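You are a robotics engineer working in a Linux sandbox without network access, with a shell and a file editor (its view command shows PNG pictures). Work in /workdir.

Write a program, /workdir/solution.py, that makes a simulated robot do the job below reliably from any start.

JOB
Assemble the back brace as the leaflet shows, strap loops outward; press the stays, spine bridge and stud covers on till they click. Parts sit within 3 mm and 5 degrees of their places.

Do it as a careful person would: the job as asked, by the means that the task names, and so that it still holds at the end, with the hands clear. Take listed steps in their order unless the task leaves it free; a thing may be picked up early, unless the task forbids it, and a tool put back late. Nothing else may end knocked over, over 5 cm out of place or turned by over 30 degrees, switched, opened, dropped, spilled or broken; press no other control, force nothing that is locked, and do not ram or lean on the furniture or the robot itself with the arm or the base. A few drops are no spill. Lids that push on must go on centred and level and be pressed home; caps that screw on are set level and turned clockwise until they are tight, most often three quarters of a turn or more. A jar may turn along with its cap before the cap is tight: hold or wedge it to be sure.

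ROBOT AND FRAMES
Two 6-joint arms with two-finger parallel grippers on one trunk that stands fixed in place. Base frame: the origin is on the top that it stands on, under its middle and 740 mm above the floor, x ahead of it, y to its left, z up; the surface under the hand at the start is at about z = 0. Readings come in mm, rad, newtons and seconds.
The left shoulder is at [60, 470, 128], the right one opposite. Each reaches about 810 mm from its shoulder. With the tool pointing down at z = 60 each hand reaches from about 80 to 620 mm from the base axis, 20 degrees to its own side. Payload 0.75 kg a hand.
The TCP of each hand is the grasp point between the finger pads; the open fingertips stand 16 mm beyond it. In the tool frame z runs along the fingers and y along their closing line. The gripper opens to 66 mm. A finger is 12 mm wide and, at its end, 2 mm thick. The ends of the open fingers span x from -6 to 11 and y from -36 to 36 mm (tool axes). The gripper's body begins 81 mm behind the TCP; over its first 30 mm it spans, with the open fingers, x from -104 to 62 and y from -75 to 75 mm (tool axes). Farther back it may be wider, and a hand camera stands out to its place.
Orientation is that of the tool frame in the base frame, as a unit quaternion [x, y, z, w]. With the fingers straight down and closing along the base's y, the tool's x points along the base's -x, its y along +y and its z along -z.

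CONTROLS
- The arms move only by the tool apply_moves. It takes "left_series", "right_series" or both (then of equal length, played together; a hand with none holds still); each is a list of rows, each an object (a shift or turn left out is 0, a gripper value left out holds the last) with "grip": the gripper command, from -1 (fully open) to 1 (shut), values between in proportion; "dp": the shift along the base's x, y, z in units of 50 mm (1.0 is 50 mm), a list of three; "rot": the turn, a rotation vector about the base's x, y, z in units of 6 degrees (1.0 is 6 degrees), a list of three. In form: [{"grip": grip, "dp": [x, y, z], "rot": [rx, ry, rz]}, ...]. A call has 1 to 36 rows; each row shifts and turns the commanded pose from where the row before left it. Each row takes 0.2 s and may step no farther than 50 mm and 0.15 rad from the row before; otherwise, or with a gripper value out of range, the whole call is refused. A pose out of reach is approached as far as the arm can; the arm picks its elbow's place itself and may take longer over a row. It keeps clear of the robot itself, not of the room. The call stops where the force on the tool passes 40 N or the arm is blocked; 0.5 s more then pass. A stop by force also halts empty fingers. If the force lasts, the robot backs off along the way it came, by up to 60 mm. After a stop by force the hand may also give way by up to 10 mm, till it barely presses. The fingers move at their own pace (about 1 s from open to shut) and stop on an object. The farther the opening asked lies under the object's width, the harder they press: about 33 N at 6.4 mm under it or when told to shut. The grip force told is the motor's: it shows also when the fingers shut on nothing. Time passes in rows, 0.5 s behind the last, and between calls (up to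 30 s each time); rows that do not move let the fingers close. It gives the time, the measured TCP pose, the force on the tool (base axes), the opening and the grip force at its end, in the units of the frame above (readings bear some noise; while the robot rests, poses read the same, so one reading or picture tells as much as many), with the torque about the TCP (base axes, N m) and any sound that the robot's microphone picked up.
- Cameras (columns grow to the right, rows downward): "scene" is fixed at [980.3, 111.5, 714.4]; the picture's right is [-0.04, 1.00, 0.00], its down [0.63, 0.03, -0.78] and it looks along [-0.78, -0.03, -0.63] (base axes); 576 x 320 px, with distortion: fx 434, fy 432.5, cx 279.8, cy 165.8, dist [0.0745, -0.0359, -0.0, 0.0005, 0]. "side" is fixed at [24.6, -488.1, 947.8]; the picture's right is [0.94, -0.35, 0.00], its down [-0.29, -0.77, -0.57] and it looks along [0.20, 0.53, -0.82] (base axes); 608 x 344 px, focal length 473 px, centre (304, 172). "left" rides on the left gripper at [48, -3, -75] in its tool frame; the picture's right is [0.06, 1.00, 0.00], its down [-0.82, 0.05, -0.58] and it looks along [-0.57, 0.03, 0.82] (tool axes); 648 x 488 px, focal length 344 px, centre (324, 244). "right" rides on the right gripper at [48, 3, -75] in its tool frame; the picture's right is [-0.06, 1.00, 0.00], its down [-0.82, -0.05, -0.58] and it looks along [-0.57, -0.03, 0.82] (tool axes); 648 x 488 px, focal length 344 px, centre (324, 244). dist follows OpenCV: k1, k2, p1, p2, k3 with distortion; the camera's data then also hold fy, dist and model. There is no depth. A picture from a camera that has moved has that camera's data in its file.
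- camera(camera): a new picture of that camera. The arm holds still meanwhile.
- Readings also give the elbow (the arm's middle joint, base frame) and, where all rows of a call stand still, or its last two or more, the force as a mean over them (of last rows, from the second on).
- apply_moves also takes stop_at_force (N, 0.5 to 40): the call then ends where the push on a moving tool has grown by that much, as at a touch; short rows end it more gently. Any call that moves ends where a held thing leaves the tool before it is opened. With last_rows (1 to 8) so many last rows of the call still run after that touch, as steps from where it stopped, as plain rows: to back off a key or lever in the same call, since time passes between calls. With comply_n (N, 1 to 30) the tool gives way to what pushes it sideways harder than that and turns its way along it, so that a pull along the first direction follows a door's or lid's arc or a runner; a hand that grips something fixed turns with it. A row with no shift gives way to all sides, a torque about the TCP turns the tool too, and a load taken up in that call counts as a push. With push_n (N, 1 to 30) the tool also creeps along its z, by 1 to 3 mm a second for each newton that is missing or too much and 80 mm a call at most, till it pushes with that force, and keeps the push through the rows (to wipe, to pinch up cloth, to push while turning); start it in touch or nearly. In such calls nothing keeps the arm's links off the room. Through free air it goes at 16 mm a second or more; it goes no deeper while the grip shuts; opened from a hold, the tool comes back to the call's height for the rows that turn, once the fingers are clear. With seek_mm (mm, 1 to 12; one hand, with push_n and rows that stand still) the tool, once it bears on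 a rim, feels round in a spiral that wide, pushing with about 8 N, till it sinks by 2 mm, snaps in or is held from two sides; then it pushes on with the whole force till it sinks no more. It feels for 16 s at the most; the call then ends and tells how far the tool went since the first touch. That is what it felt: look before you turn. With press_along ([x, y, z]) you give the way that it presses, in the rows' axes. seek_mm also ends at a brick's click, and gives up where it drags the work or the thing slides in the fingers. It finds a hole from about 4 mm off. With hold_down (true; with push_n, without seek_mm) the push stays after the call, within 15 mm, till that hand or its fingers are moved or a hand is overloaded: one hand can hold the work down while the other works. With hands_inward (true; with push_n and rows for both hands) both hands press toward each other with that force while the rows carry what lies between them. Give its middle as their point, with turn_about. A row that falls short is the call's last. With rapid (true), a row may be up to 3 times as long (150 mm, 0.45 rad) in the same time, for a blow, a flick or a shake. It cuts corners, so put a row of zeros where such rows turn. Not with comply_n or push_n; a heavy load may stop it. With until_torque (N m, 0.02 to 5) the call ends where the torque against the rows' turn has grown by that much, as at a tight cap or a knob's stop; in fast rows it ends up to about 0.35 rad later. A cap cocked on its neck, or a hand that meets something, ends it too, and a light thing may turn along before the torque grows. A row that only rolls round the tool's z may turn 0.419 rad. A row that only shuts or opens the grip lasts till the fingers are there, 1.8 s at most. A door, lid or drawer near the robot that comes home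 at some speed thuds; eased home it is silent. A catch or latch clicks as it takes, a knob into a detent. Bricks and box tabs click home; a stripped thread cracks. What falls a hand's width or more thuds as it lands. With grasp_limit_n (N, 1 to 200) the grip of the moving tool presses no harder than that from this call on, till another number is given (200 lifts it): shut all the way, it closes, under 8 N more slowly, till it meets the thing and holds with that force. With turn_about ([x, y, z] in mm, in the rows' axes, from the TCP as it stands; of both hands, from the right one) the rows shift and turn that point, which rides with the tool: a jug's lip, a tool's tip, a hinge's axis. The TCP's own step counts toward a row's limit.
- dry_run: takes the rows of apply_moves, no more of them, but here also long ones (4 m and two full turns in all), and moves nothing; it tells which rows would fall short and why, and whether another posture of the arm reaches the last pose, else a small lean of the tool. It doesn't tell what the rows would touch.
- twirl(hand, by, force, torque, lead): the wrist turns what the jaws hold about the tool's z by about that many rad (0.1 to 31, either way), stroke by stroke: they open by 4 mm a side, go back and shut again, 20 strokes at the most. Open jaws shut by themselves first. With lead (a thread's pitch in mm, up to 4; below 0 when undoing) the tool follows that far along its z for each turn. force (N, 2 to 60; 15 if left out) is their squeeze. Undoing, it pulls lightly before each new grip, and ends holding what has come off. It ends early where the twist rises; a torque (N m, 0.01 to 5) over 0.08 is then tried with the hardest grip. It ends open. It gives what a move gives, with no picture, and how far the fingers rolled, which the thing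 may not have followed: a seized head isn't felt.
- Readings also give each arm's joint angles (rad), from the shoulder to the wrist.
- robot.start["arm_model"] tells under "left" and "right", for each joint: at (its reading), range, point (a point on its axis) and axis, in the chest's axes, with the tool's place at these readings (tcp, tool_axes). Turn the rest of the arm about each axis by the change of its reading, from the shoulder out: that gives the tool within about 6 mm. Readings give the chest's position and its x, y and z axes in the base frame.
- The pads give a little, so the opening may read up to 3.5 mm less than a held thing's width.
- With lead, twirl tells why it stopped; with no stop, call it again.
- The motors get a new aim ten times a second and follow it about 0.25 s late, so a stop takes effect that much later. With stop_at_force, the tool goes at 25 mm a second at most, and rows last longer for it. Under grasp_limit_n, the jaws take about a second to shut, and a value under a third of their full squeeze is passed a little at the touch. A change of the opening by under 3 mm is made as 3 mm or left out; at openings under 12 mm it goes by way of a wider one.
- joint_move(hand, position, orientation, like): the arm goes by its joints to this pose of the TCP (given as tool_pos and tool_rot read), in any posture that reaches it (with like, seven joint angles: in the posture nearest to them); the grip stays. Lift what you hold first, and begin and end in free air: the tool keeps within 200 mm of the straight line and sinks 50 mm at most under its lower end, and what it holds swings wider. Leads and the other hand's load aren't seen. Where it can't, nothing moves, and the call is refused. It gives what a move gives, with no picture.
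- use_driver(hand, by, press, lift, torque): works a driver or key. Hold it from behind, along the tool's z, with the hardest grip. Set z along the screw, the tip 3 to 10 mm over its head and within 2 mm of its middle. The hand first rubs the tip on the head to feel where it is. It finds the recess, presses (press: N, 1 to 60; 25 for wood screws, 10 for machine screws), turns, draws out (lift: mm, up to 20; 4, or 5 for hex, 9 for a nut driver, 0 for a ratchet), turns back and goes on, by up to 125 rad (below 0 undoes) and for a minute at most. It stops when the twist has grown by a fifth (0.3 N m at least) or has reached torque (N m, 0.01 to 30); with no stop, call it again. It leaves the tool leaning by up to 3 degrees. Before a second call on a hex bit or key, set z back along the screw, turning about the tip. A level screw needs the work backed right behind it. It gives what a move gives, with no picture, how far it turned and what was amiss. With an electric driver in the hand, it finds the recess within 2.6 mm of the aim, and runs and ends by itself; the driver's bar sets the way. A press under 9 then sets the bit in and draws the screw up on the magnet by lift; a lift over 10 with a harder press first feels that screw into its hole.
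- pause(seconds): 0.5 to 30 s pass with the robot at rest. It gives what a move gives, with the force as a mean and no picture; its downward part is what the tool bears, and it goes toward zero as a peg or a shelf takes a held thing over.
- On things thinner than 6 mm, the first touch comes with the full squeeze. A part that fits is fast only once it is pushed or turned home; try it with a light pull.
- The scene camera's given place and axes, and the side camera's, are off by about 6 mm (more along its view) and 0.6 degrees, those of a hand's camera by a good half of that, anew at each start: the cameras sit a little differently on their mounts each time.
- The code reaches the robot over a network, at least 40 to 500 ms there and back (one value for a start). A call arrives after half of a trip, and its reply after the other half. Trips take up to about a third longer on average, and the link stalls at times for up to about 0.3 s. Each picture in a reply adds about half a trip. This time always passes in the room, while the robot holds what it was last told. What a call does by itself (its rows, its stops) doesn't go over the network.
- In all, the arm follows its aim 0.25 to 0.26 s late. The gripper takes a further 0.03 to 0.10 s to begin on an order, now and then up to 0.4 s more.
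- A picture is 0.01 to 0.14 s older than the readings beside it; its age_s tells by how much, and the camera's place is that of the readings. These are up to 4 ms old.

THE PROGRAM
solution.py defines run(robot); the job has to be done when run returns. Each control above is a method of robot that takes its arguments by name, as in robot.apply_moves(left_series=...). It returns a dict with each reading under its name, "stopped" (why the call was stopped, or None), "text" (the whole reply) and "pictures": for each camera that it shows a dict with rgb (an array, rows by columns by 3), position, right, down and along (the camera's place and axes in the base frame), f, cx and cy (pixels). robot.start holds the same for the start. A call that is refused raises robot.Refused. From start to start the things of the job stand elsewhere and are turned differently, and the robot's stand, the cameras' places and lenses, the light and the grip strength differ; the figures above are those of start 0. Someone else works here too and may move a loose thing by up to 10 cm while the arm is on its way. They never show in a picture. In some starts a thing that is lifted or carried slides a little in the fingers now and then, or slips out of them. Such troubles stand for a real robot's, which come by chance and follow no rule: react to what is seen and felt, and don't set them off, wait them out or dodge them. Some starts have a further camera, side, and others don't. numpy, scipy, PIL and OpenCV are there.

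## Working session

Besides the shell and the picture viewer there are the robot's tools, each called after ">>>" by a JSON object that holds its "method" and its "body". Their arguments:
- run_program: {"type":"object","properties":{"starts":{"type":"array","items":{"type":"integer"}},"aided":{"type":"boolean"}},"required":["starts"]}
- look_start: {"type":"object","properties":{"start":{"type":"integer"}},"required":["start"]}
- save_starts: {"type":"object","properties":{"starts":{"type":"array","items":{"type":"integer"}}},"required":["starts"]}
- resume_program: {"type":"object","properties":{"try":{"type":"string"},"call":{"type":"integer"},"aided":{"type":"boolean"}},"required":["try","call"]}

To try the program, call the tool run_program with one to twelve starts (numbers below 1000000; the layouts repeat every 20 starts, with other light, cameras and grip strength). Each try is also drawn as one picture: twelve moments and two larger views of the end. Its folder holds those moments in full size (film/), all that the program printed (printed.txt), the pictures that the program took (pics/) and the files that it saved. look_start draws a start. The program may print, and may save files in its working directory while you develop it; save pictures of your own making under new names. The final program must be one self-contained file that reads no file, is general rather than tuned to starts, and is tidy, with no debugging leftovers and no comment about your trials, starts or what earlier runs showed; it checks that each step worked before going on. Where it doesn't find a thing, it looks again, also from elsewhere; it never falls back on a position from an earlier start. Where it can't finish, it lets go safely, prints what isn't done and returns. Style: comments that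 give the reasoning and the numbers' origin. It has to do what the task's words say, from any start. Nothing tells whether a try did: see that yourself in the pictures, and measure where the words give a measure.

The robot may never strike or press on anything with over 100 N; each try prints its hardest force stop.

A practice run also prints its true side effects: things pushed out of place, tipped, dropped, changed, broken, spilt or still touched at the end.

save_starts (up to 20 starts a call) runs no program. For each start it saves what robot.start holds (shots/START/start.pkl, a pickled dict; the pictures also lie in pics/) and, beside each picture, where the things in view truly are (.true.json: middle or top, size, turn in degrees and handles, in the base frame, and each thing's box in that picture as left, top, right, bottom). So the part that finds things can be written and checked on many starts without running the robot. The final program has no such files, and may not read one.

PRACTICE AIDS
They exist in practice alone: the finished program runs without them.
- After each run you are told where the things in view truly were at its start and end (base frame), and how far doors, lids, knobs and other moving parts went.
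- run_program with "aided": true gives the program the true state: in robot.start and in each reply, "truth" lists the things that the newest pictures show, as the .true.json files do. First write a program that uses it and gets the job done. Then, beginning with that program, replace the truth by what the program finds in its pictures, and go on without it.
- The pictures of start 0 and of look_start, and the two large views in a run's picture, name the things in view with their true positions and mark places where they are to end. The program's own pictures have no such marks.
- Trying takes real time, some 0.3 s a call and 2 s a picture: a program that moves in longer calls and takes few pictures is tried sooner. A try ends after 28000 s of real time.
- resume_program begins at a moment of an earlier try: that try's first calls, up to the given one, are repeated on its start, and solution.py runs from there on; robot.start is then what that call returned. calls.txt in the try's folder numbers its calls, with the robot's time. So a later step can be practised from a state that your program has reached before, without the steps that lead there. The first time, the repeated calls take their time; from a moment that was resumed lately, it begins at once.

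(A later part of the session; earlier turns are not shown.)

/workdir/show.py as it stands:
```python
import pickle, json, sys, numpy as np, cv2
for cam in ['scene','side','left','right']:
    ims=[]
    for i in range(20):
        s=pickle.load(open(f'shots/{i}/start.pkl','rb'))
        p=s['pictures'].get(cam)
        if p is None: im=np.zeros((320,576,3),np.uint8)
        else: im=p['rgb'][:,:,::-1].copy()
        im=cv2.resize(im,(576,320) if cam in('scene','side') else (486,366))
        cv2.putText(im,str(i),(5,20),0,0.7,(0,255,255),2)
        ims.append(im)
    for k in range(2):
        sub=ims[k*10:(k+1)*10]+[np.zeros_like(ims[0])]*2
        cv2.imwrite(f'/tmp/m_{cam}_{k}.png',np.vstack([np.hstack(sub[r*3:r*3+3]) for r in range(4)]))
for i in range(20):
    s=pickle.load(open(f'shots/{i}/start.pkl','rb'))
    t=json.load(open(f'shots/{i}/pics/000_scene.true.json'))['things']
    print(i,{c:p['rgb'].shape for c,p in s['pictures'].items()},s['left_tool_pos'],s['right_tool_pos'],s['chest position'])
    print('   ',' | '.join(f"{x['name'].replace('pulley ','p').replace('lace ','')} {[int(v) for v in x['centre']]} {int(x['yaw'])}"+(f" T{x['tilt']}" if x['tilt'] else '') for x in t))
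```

View /tmp/m_scene_0.png

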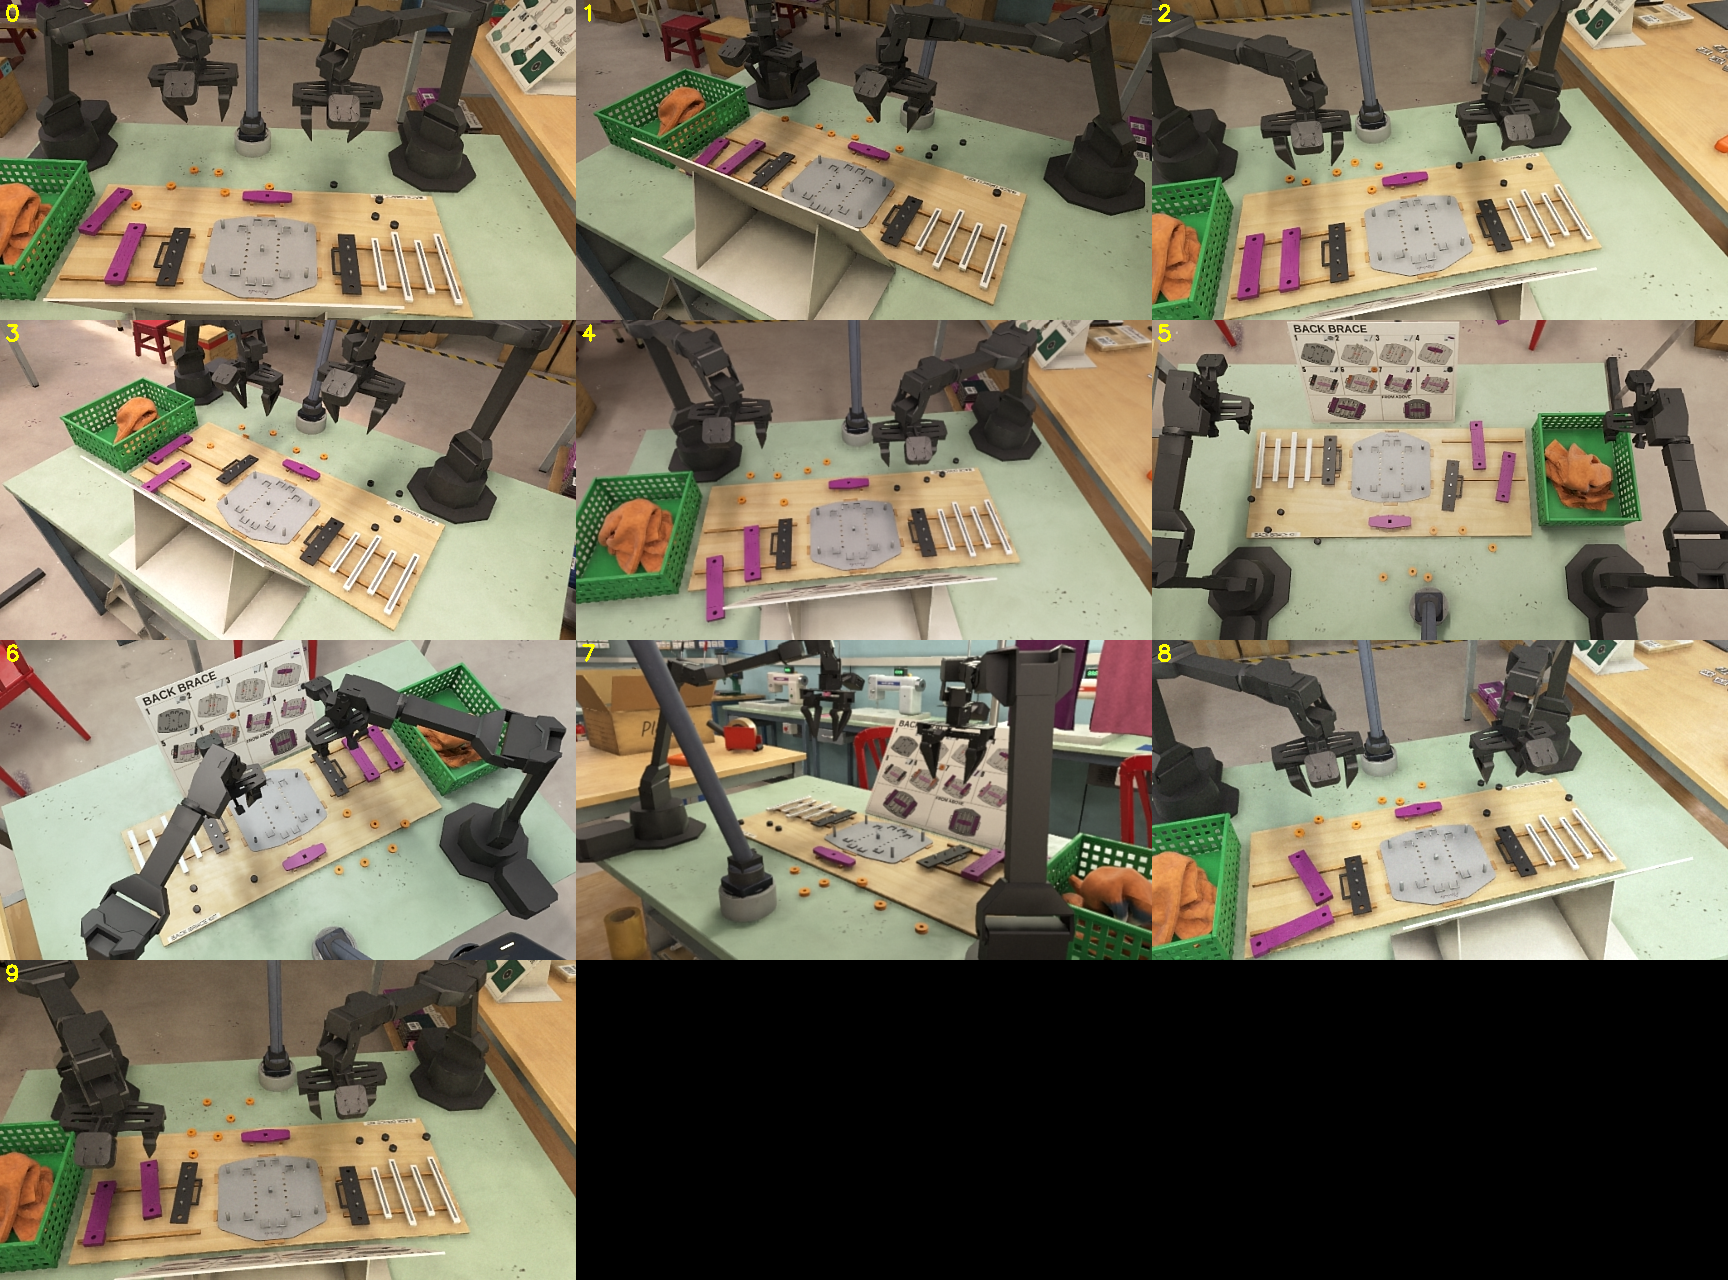

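View /tmp/m_scene_1.png

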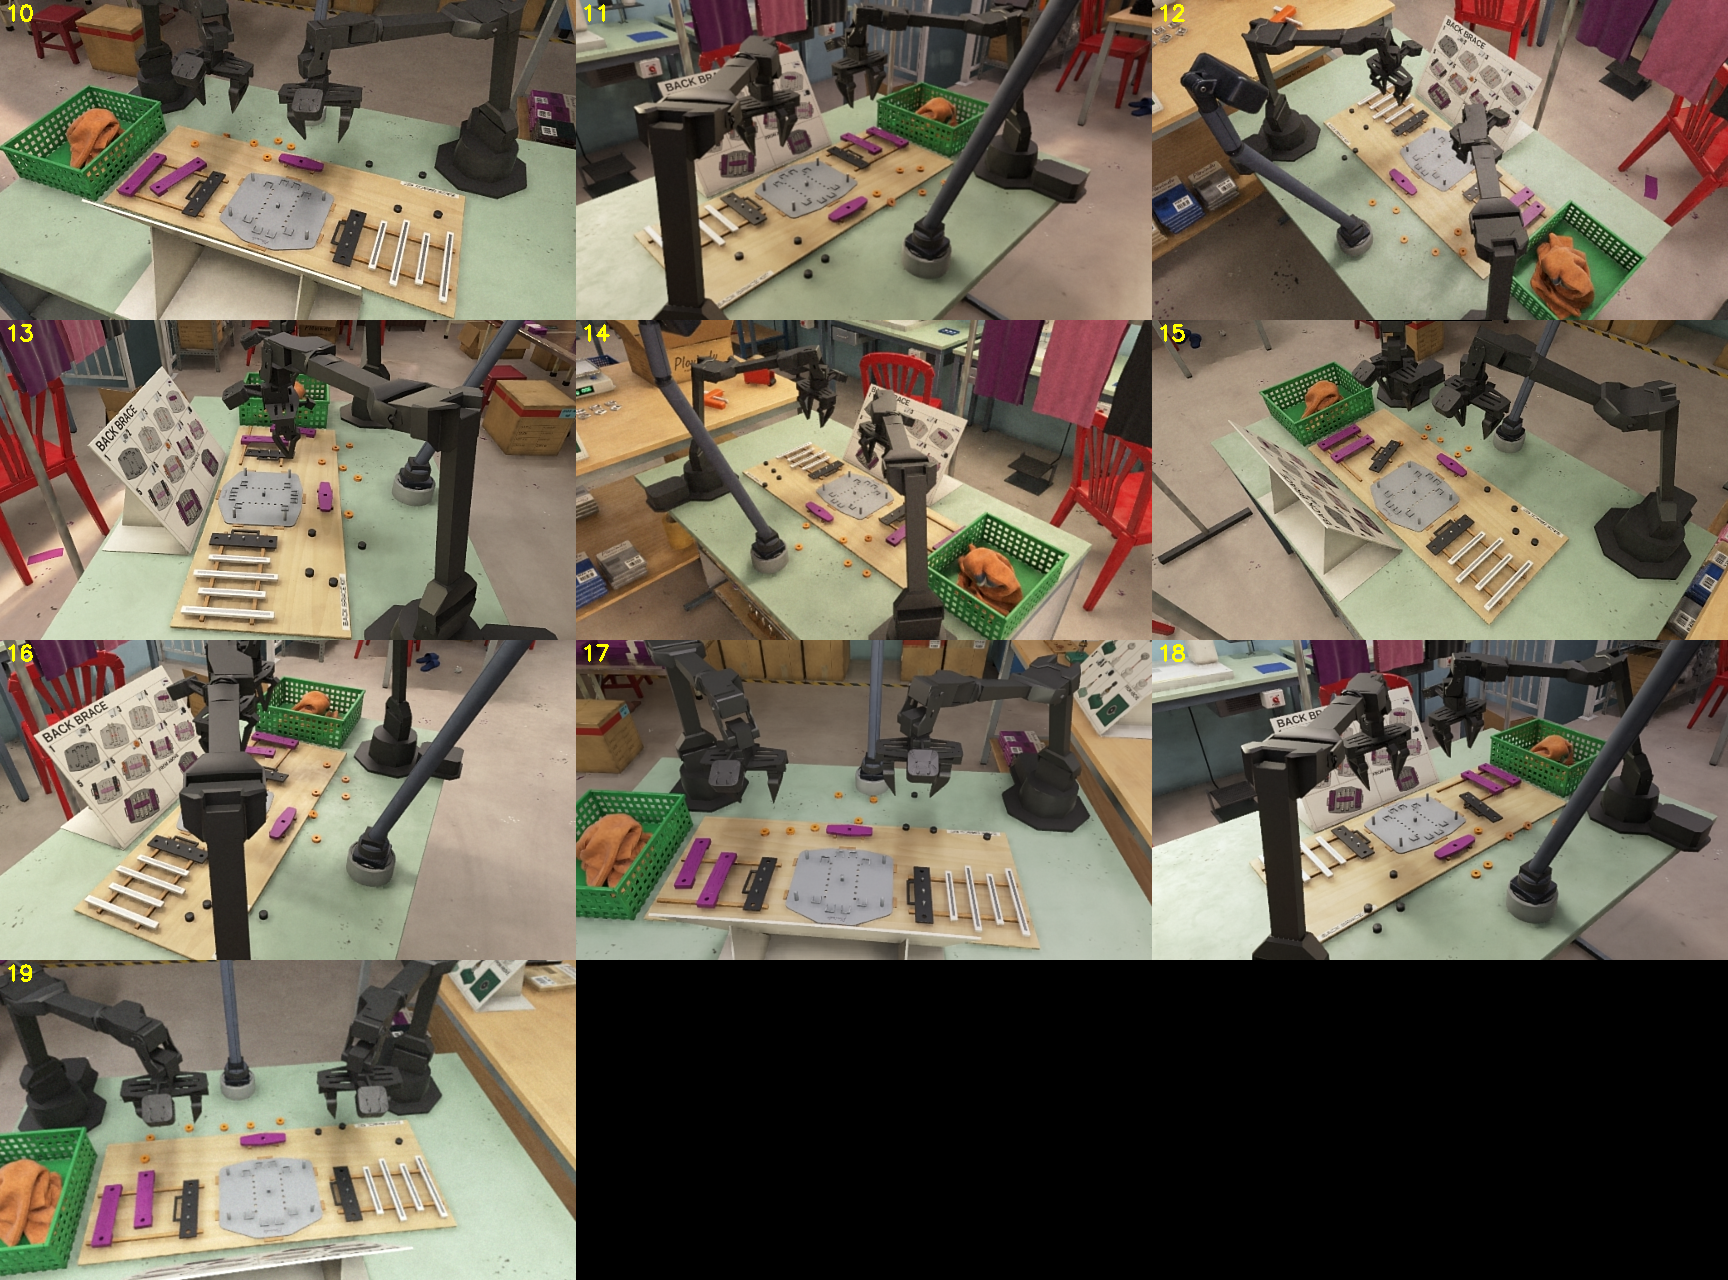

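```bash
cd /workdir; cat > solution.py <<'E'
import numpy as np, os, sys
from scipy.spatial.transform import Rotation as Rot
DOWN=np.array([[-1.,0,0],[0,1,0],[0,0,-1]])
def ori(yaw=0,pitch=0):
    return Rot.from_euler('z',yaw,degrees=True).as_matrix()@Rot.from_euler('y',-pitch,degrees=True).as_matrix()@DOWN
def run(robot):
    print(os.getcwd(), os.listdir('.'), os.path.exists('/workdir/show.py'), sys.version, os.cpu_count())
    print([m for m in dir(robot) if not m.startswith('_')])
    st={'r':robot.start}
    print(robot.start.keys())
    print(robot.start.get('truth'))
    def pose(h):
        r=st['r']; return np.array(r[h+'_tool_pos']),Rot.from_quat(r[h+'_tool_rot']).as_matrix()
    def go(h,p,R,grip=None):
        p0,R0=pose(h)
        d=np.array(p)-p0; w=Rot.from_matrix(R@R0.T).as_rotvec()
        n=int(max(1,np.ceil(np.linalg.norm(d)/30),np.ceil(np.linalg.norm(w)/0.12)))
        rows=[{'dp':list(d/n/50),'rot':list(w/n/np.radians(6))} for _ in range(n)]
        if grip is not None:
            for r in rows: r['grip']=grip
        r=robot.apply_moves(**{h+'_series':rows}); st['r']=r
        p1,R1=pose(h)
        print(h,'to',p,'err',(p1-p).round(1),np.degrees(Rot.from_matrix(R1@R.T).as_rotvec()).round(2),r[h+'_force'],r['stopped'],list(r['pictures']),r['t'])
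        return r
    r=go('right',[280,-250,260],ori())
    print(r['text'])
    r=go('left',[400,120,220],ori(0,25)); c=robot.camera(camera='left'); print(c['text'],c.keys())
    r=go('left',[450,120,200],ori(0,25)); robot.camera(camera='left')
    r=go('left',[450,20,200],ori(0,25)); robot.camera(camera='left')
    r=go('left',[450,20,120],ori(0,25)); robot.camera(camera='left')
    r=go('left',[450,120,120],ori(0,25)); robot.camera(camera='left')
    r=go('left',[390,47,140],ori(0,0)); robot.camera(camera='left')
    r=go('left',[420,47,90],ori(0,0)); robot.camera(camera='left')
    r=go('left',[360,47,70],ori(0,0)); robot.camera(camera='left')
    r=go('left',[270,47,70],ori(0,0)); robot.camera(camera='left')
    r=go('left',[420,222,90],ori(0,0)); robot.camera(camera='left')
    r=go('left',[420,350,90],ori(0,0)); robot.camera(camera='left')
    r=go('left',[310,339,60],ori(0,0)); robot.camera(camera='left')
    r=go('left',[310,339,200],ori(0,0))
    r=go('right',[420,-128,90],ori(0,0)); robot.camera(camera='right')
    r=go('right',[420,-215,90],ori(0,0)); robot.camera(camera='right')
    r=go('right',[280,-242,60],ori(0,0)); robot.camera(camera='right')
    for i in range(3):
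        r=robot.apply_moves(right_series=[{'dp':[0,0,0]}]); print(r['right_tool_pos'],r['right_force'],r['t'])
    for i in range(5):
        r=robot.apply_moves(right_series=[{'dp':[0,0,0.02]}]); print(r['right_tool_pos'],r['right_force'],r['t'])
    for i in range(5):
        r=robot.apply_moves(right_series=[{'dp':[0.02,0,0]}]); print(r['right_tool_pos'],r['right_force'],r['t'])
    for i in range(5):
        r=robot.apply_moves(right_series=[{'dp':[-0.02,0,0]}]); print(r['right_tool_pos'],r['right_force'],r['t'])
    r=go('right',[280,-242,200],ori(0,0))
E
```

```text
(no output)
```

>>> {"method": "run_program", "body": {"starts": [0], "aided": true}}

```text
start 0: the program ran to its end; ended at 54 s after 51 calls; force stops 0; side effects: none; picture: runs/003_start0/film.png
truly, at the start (base frame, mm): pulley carrier middle [405.0, -128.0, 24.0], turned -90.0 degrees; lace pulley middle [171.0, 56.0, 4.0], turned 90.0 degrees; lace pulley middle [262.0, -242.0, 13.0], turned -96.0 degrees; lace pulley middle [116.0, -140.0, 4.0], turned -172.0 degrees; pulley cover middle [405.0, -215.0, 24.0], turned -90.0 degrees; pulley carrier middle [405.0, 222.0, 24.0], turned -90.0 degrees; lace pulley middle [190.0, -180.0, 13.0], turned 22.0 degrees; lace pulley middle [207.0, -47.0, 13.0], turned 158.0 degrees; lace pulley middle [123.0, -76.0, 4.0], turned -83.0 degrees; pulley cover middle [287.0, -298.0, 20.0], turned -103.0 degrees; short stay middle [405.0, 376.0, 21.0], turned -90.0 degrees; long stay middle [405.0, 420.0, 21.0], turned -90.0 degrees; long stay middle [405.0, 332.0, 21.0], turned -90.0 degrees; short stay middle [405.0, 288.0, 21.0], turned -90.0 degrees; stud cover middle [153.0, 215.0, 6.0], turned 79.0 degrees; stud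 cover middle [291.0, 339.0, 15.0], turned -84.0 degrees
truly, at the end (base frame, mm): pulley carrier middle [405.0, -128.0, 24.0], turned -90.0 degrees; lace pulley middle [171.0, 56.0, 4.0], turned 90.0 degrees; lace pulley middle [262.0, -242.0, 13.0], turned -96.0 degrees; lace pulley middle [116.0, -140.0, 4.0], turned -172.0 degrees; pulley cover middle [405.0, -215.0, 24.0], turned -90.0 degrees; pulley carrier middle [405.0, 222.0, 24.0], turned -90.0 degrees; lace pulley middle [190.0, -180.0, 13.0], turned 22.0 degrees; lace pulley middle [207.0, -47.0, 13.0], turned 158.0 degrees; lace pulley middle [123.0, -76.0, 4.0], turned -83.0 degrees; pulley cover middle [287.0, -298.0, 20.0], turned -103.0 degrees; short stay middle [405.0, 376.0, 21.0], turned -90.0 degrees; long stay middle [405.0, 420.0, 21.0], turned -90.0 degrees; long stay middle [405.0, 332.0, 21.0], turned -90.0 degrees; short stay middle [405.0, 288.0, 21.0], turned -90.0 degrees; stud cover middle [153.0, 215.0, 6.0], turned 79.0 degrees; stud cover middle [291.0, 339.0, 15.0], turned -84.0 degrees
0.0, 0.0, 1.0]]
left to [400, 120, 220] err [-0.3  4.8 -3.7] [ 0.55  0.51 -0.35] [-2.8, 3.4, -1.2] None [] 3.6
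taken dict_keys(['stopped', 'text', 'taken', 'truth', 'pictures'])
left to [450, 120, 200] err [-3.2 -0.8 -0.2] [ 0.09 -0.29  0.14] [-4.7, 5.3, -1.0] None [] 5.2
left to [450, 20, 200] err [ 1.9 -1.9 -2.2] [-0.14 -0.18  0.09] [-5.8, 7.6, -2.5] None [] 7.2
left to [450, 20, 120] err [  1.3  -0.6 -11.8] [ 0.97  0.51 -0.14] [6.2, -8.9, 0.5] None [] 8.9
left to [450, 120, 120] err [-2.9 -3.9  9. ] [-0.63  0.04  0.21] [4.4, -5.9, -0.2] None [] 10.8
left to [390, 47, 140] err [2.8 7.8 5.3] [-0.23 -0.8   0.69] [-4.6, 6.7, -2.1] None [] 13.1
left to [420, 47, 90] err [-4.5 -2.7  0.5] [ 0.11  0.23 -0.46] [-5.9, 6.5, -1.1] None [] 14.8
left to [360, 47, 70] err [ 4.  -1.1 -8.5] [ 0.46  0.46 -0.23] [4.9, -6.8, 0.3] None [] 16.4
left to [270, 47, 70] err [2.8 2.1 3.8] [-0.11 -0.23  0.  ] [3.5, -5.7, -0.4] None [] 18.4
left to [420, 222, 90] err [-4.4  0.2  0.9] [-0.46  0.46  0.46] [-1.5, 0.5, -2.2] None [] 21.2
left to [420, 350, 90] err [ 3.4 -6.4  5.2] [-0.69  0.34  0.11] [4.6, -2.4, 0.2] None [] 23.3
left to [310, 339, 60] err [-0.5  6.2  3. ] [-0.11 -0.8  -0.23] [3.1, -0.8, -0.6] None [] 25.3
left to [310, 339, 200] err [-1.8 -0.7 -3.1] [ 0.11  0.11 -0.23] [-0.4, 0.8, -1.7] None [] 27.5
right to [420, -128, 90] err [-8.  -2.8 -4.2] [-0.11  0.34  0.  ] [-4.9, -4.3, -0.6] None [] 30.1
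right to [420, -215, 90] err [ 1.5  2.7 -8.3] [-0.46  0.23 -0.11] [5.1, 4.0, -0.5] None [] 32.0
right to [280, -242, 60] err [ 2.6 -4.  10.1] [ 0.11 -0.46  0.23] [4.2, 2.7, 0.1] None [] 34.3
[282.2, -246.3, 70.1] [3.0, 3.2, -0.7] 35.6
[282.1, -246.3, 70.1] [4.1, 2.2, -1.0] 36.7
[281.8, -246.1, 70.0] [3.1, 2.6, -1.1] 37.6
[281.8, -246.1, 70.0] [2.0, 1.6, -0.5] 38.6
[281.5, -246.3, 70.0] [1.9, 0.0, -2.5] 39.6
[281.0, -246.8, 70.2] [1.9, 0.7, -2.1] 40.6
[280.5, -247.2, 70.4] [0.1, 0.2, -3.0] 41.6
[280.6, -247.1, 70.6] [-0.2, 0.8, -1.9] 42.6
[280.8, -247.1, 70.7] [-0.8, -0.2, -3.0] 43.5
[280.9, -247.0, 71.0] [-0.5, 0.0, -2.1] 44.5
[281.1, -246.9, 71.2] [-1.2, -0.5, -2.7] 45.5
[282.4, -245.7, 72.7] [-1.9, -1.4, -1.4] 46.5
[283.5, -244.5, 74.2] [-4.0, -1.9, -0.8] 47.5
[283.7, -244.4, 74.3] [-2.0, 0.4, -0.8] 48.5
[283.7, -244.5, 74.3] [-1.2, 0.6, -0.9] 49.5
[283.7, -244.5, 74.4] [0.5, 1.9, -1.3] 50.4
[283.7, -244.5, 74.4] [2.4, 1.0, -0.7] 51.4
[283.7, -244.6, 74.4] [2.1, 1.9, -1.8] 52.4
right to [280, -242, 200] err [ 0.1 -0.8 -2.5] [-0.23  0.23  0.23] [0.1, -0.5, -0.9] None [] 54.1
```

```bash
cd /workdir; ls runs/003_start0 runs/003_start0/pics | head -80; cut -c1-1800 runs/003_start0/printed.txt | head -30; head -20 runs/003_start0/calls.txt | cut -c1-200
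```

```text
runs/003_start0:
calls.txt
film
film.png
pics
printed.txt
solution.py

runs/003_start0/pics:
000_left.json
000_left.png
000_right.json
000_right.png
000_scene.json
000_scene.png
000_side.json
000_side.png
003_left.json
003_left.png
006_left.json
006_left.png
008_left.json
008_left.png
010_left.json
010_left.png
013_left.json
013_left.png
015_left.json
015_left.png
017_left.json
017_left.png
020_left.json
020_left.png
022_left.json
022_left.png
024_left.json
024_left.png
027_left.json
027_left.png
029_left.json
029_left.png
033_right.json
033_right.png
035_right.json
035_right.png
037_right.json
037_right.png
/workdir/runs/003_start0 ['.link', 'solution.py', 'printed.txt', 'pics'] True 3.13.15 (main, Aug  5 2026, 12:25:43) [GCC 15.3.0] 2
['Refused', 'start']
dict_keys(['stopped', 'text', 't', 'left_tool_pos', 'left_tool_rot', 'left_force', 'left_ft_torque', 'left_grip_width', 'left_grip_force', 'left_joint angles', 'left_elbow', 'right_tool_pos', 'right_tool_rot', 'right_force', 'right_ft_torque', 'right_grip_width', 'right_grip_force', 'right_joint angles', 'right_elbow', 'chest position', 'chest axes', 'truth', 'pictures', 'arm_model'])
[{'name': 'pulley carrier', 'centre': [405.0, -128.0, 24.0], 'size': [52.0, 146.0, 14.0], 'yaw': -90.0, 'tilt': 0, 'foot_top_z': [17.0, 31.0]}, {'name': 'lace pulley', 'centre': [171.0, 56.0, 4.0], 'size': [20.0, 20.0, 8.0], 'yaw': 90.0, 'tilt': 0, 'foot_top_z': [0.0, 8.0]}, {'name': 'lace pulley', 'centre': [262.0, -242.0, 13.0], 'size': [20.0, 20.0, 8.0], 'yaw': -96.0, 'tilt': 0, 'foot_top_z': [9.0, 17.0]}, {'name': 'lace pulley', 'centre': [116.0, -140.0, 4.0], 'size': [20.0, 20.0, 8.0], 'yaw': -172.0, 'tilt': 0, 'foot_top_z': [0.0, 8.0]}, {'name': 'pulley cover', 'centre': [405.0, -215.0, 24.0], 'size': [36.0, 146.0, 14.0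], 'yaw': -90.0, 'tilt': 0, 'foot_top_z': [17.0, 31.0]}, {'name': 'pulley carrier', 'centre': [405.0, 222.0, 24.0], 'size': [52.0, 146.0, 14.0], 'yaw': -90.0, 'tilt': 0, 'foot_top_z': [17.0, 31.0]}, {'name': 'lace pulley', 'centre': [190.0, -180.0, 13.0], 'size': [20.0, 20.0, 8.0], 'yaw': 22.0, 'tilt': 0, 'foot_top_z': [9.0, 17.0]}, {'name': 'lace pulley', 'centre': [207.0, -47.0, 13.0], 'size': [20.0, 20.0, 8.0], 'yaw': 158.0, 'tilt': 0, 'foot_top_z': [9.0, 17.0]}, {'name': 'lace pulley', 'centre': [123.0, -76.0, 4.0], 'size': [20.0, 20.0, 8.0], 'yaw': -83.0, 'tilt': 0, 'foot_top_z': [0.0, 8.0]}, {'name': 'pulley cover', 'centre': [287.0, -298.0, 20.0], 'size': [36.0, 146.0, 14.0], 'yaw': -103.0, 'tilt': 3, 'foot_top_z': [9.0, 32.0]}, {'name': 'short stay', 'centre': [405.0, 376.0, 21.0], 'size': [14.0, 128.0, 8.0], 'yaw': -90.0, 'tilt': 0, 'foot_top_z': [17.0, 25.0]}, {'name': 'long stay', 'centre': [405.0, 420.0, 21.0], 'size': [14.0, 168.0, 8.0], 'yaw': -90.0, 'tilt': 0, 'foot_top_z': [17.0, 25.0]}, {'name': 'long stay', 'centre': [405.0, 332.0, 21.0], 'size': [14.0, 168.0, 8.0], 'yaw': -90.0, 'tilt': 0, 'foot_top_z': [17.0, 25.0]}, {'name': 'sh
right to [280, -250, 260] err [2.1 0.8 7. ] [0.23 0.23 0.  ] [2.7, 2.7, 2.3] None [] 2.1
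t: 2.1
left_tool_pos: [305.4, 177.4, 253.2]
left_tool_rot: [0.002, 1.0, 0.007, -0.008]
left_force: [-1.0, 1.0, -0.2]
left_ft_torque: [0.01, -0.07, 0.04]
left_grip_width: 66.0
left_grip_force: 0.1
left_joint angles: [0.871, 0.096, 0.0, 1.368, 0.003, 1.7, 0.866]
left_elbow: [117.0, 403.1, 421.1]
right_tool_pos: [282.1, -249.2, 267.0]
right_tool_rot: [0.0, 1.0, 0.002, -0.002]
right_force: [2.7, 2.7, 2.3]
right_ft_torque: [-0.05, 0.02, -0.05]
right_grip_width: 66.0
right_grip_force: 0.0
right_joint angles: [0.78, -0.147, 0.0, 1.607, 0.005, 1.681, 0.78]
right_elbow: [71.1, -459.0, 433.9]
right joints allow a turn about the tool's z of: [2.269, -3.84]
chest position: [0.2, 0.1, 128.0]
chest axes: [[1.0, 0.0, 0.0], [0.0, 1.0, 0.0], [0.0, 0.0, 1.0]]
left to [400, 120, 220] err [-0.3  4.8 -3.7] [ 0.55  0.51 -0.35] [-2.8, 3.4, -1.2] None [] 3.6
taken dict_keys(['stopped', 'text', 'taken', 'truth', 'pictures'])
left to [450, 120, 200] err [-3.2 -0.8 -0.2] [ 0.09 -0.29  0.14] [-4.7, 5.3, -1.0] None [] 5.2
left to [450, 20, 200] err [ 1.9 -1.9 -2.2] [-0.14 -0.18  0.09] [-5.8, 7.6, -2.5] None [] 7.2
left to [450, 20, 120] err [  1.3  -0.6 -11.8] [ 0.97  0.51 -0.14] [6.2, -8.9, 0.5] None [] 8.9
1 2.1 s apply_moves
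2 3.6 s apply_moves
3 3.9 s camera
4 5.2 s apply_moves
5 5.5 s camera
6 7.2 s apply_moves
7 7.5 s camera
8 8.9 s apply_moves
9 9.2 s camera
10 10.8 s apply_moves
11 11.1 s camera
12 13.1 s apply_moves
13 13.3 s camera
14 14.8 s apply_moves
15 15.1 s camera
16 16.4 s apply_moves
17 16.7 s camera
18 18.4 s apply_moves
19 18.7 s camera
20 21.2 s apply_moves
```

View /workdir/runs/003_start0/film.png

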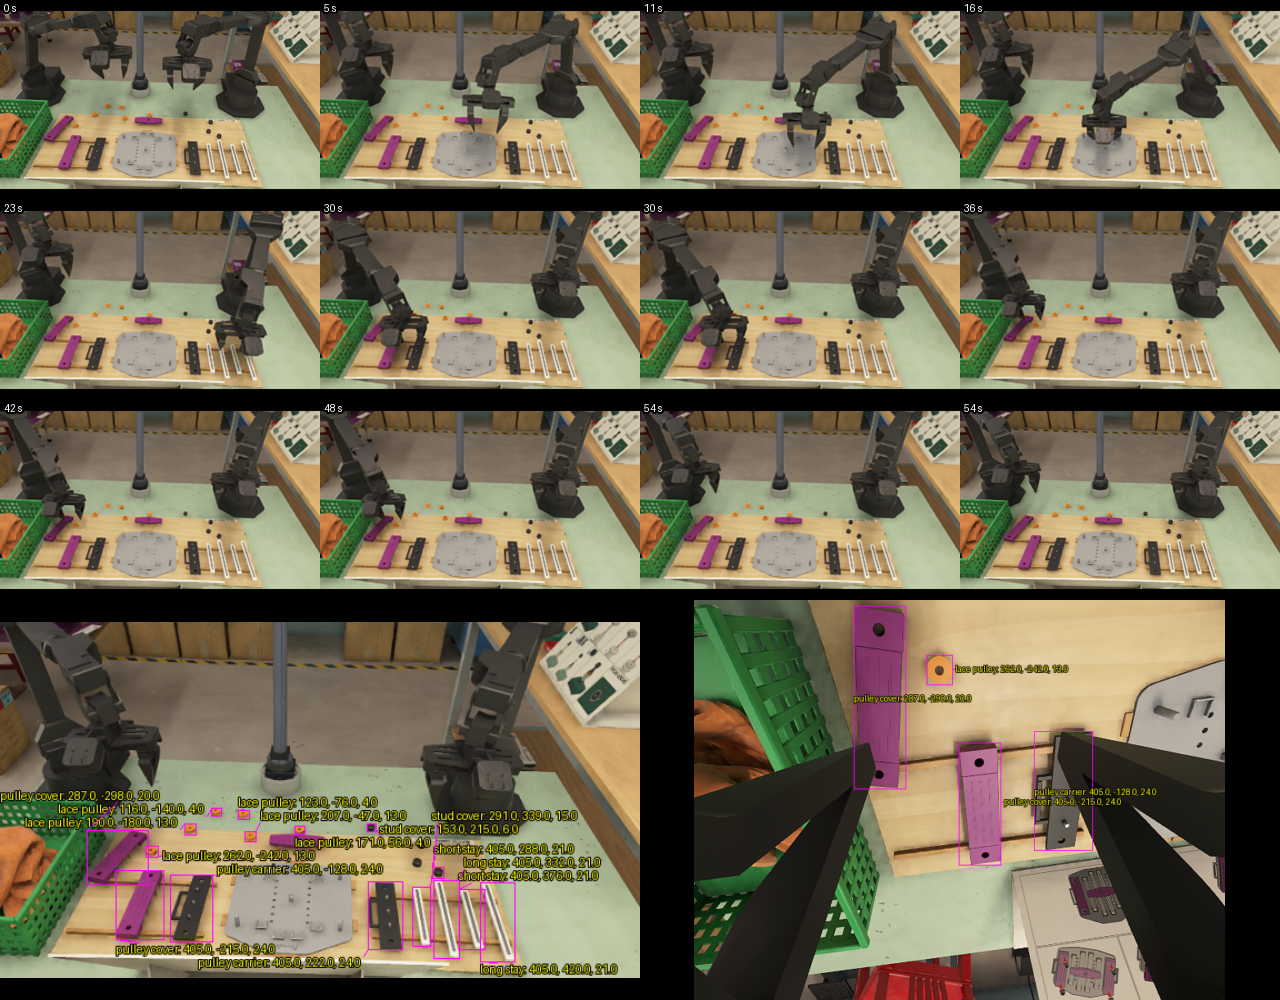

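```bash
cd /workdir; cat > mont.py <<'E'
import sys, cv2, numpy as np
# usage: mont.py out cols scale rot files...
out,cols,scale,rot=sys.argv[1],int(sys.argv[2]),float(sys.argv[3]),int(sys.argv[4])
ims=[]
for f in sys.argv[5:]:
    im=cv2.imread(f)
    if rot: im=im[::-1,::-1].copy()
    im=cv2.resize(im,None,fx=scale,fy=scale,interpolation=cv2.INTER_CUBIC if scale>1 else cv2.INTER_AREA)
    cv2.putText(im,f.split('/')[-1][:-4],(4,14),0,0.5,(0,255,255),1)
    ims.append(im)
H=max(i.shape[0] for i in ims);W=max(i.shape[1] for i in ims)
ims=[np.pad(i,((0,H-i.shape[0]),(0,W-i.shape[1]),(0,0))) for i in ims]
while len(ims)%cols: ims.append(np.zeros_like(ims[0]))
cv2.imwrite(out,np.vstack([np.hstack(ims[r:r+cols]) for r in range(0,len(ims),cols)]))
E
P=runs/003_start0/pics; python3 mont.py /tmp/a.png 2 1.4 1 $P/003_left.png $P/006_left.png $P/008_left.png $P/010_left.png;  python3 mont.py /tmp/b.png 2 1.4 0 $P/015_left.png $P/017_left.png $P/020_left.png $P/022_left.png; python3 mont.py /tmp/c.png 3 1 0 $P/024_left.png $P/027_left.png $P/029_left.png $P/03[357]_right.png
```

```text
(no output)
```

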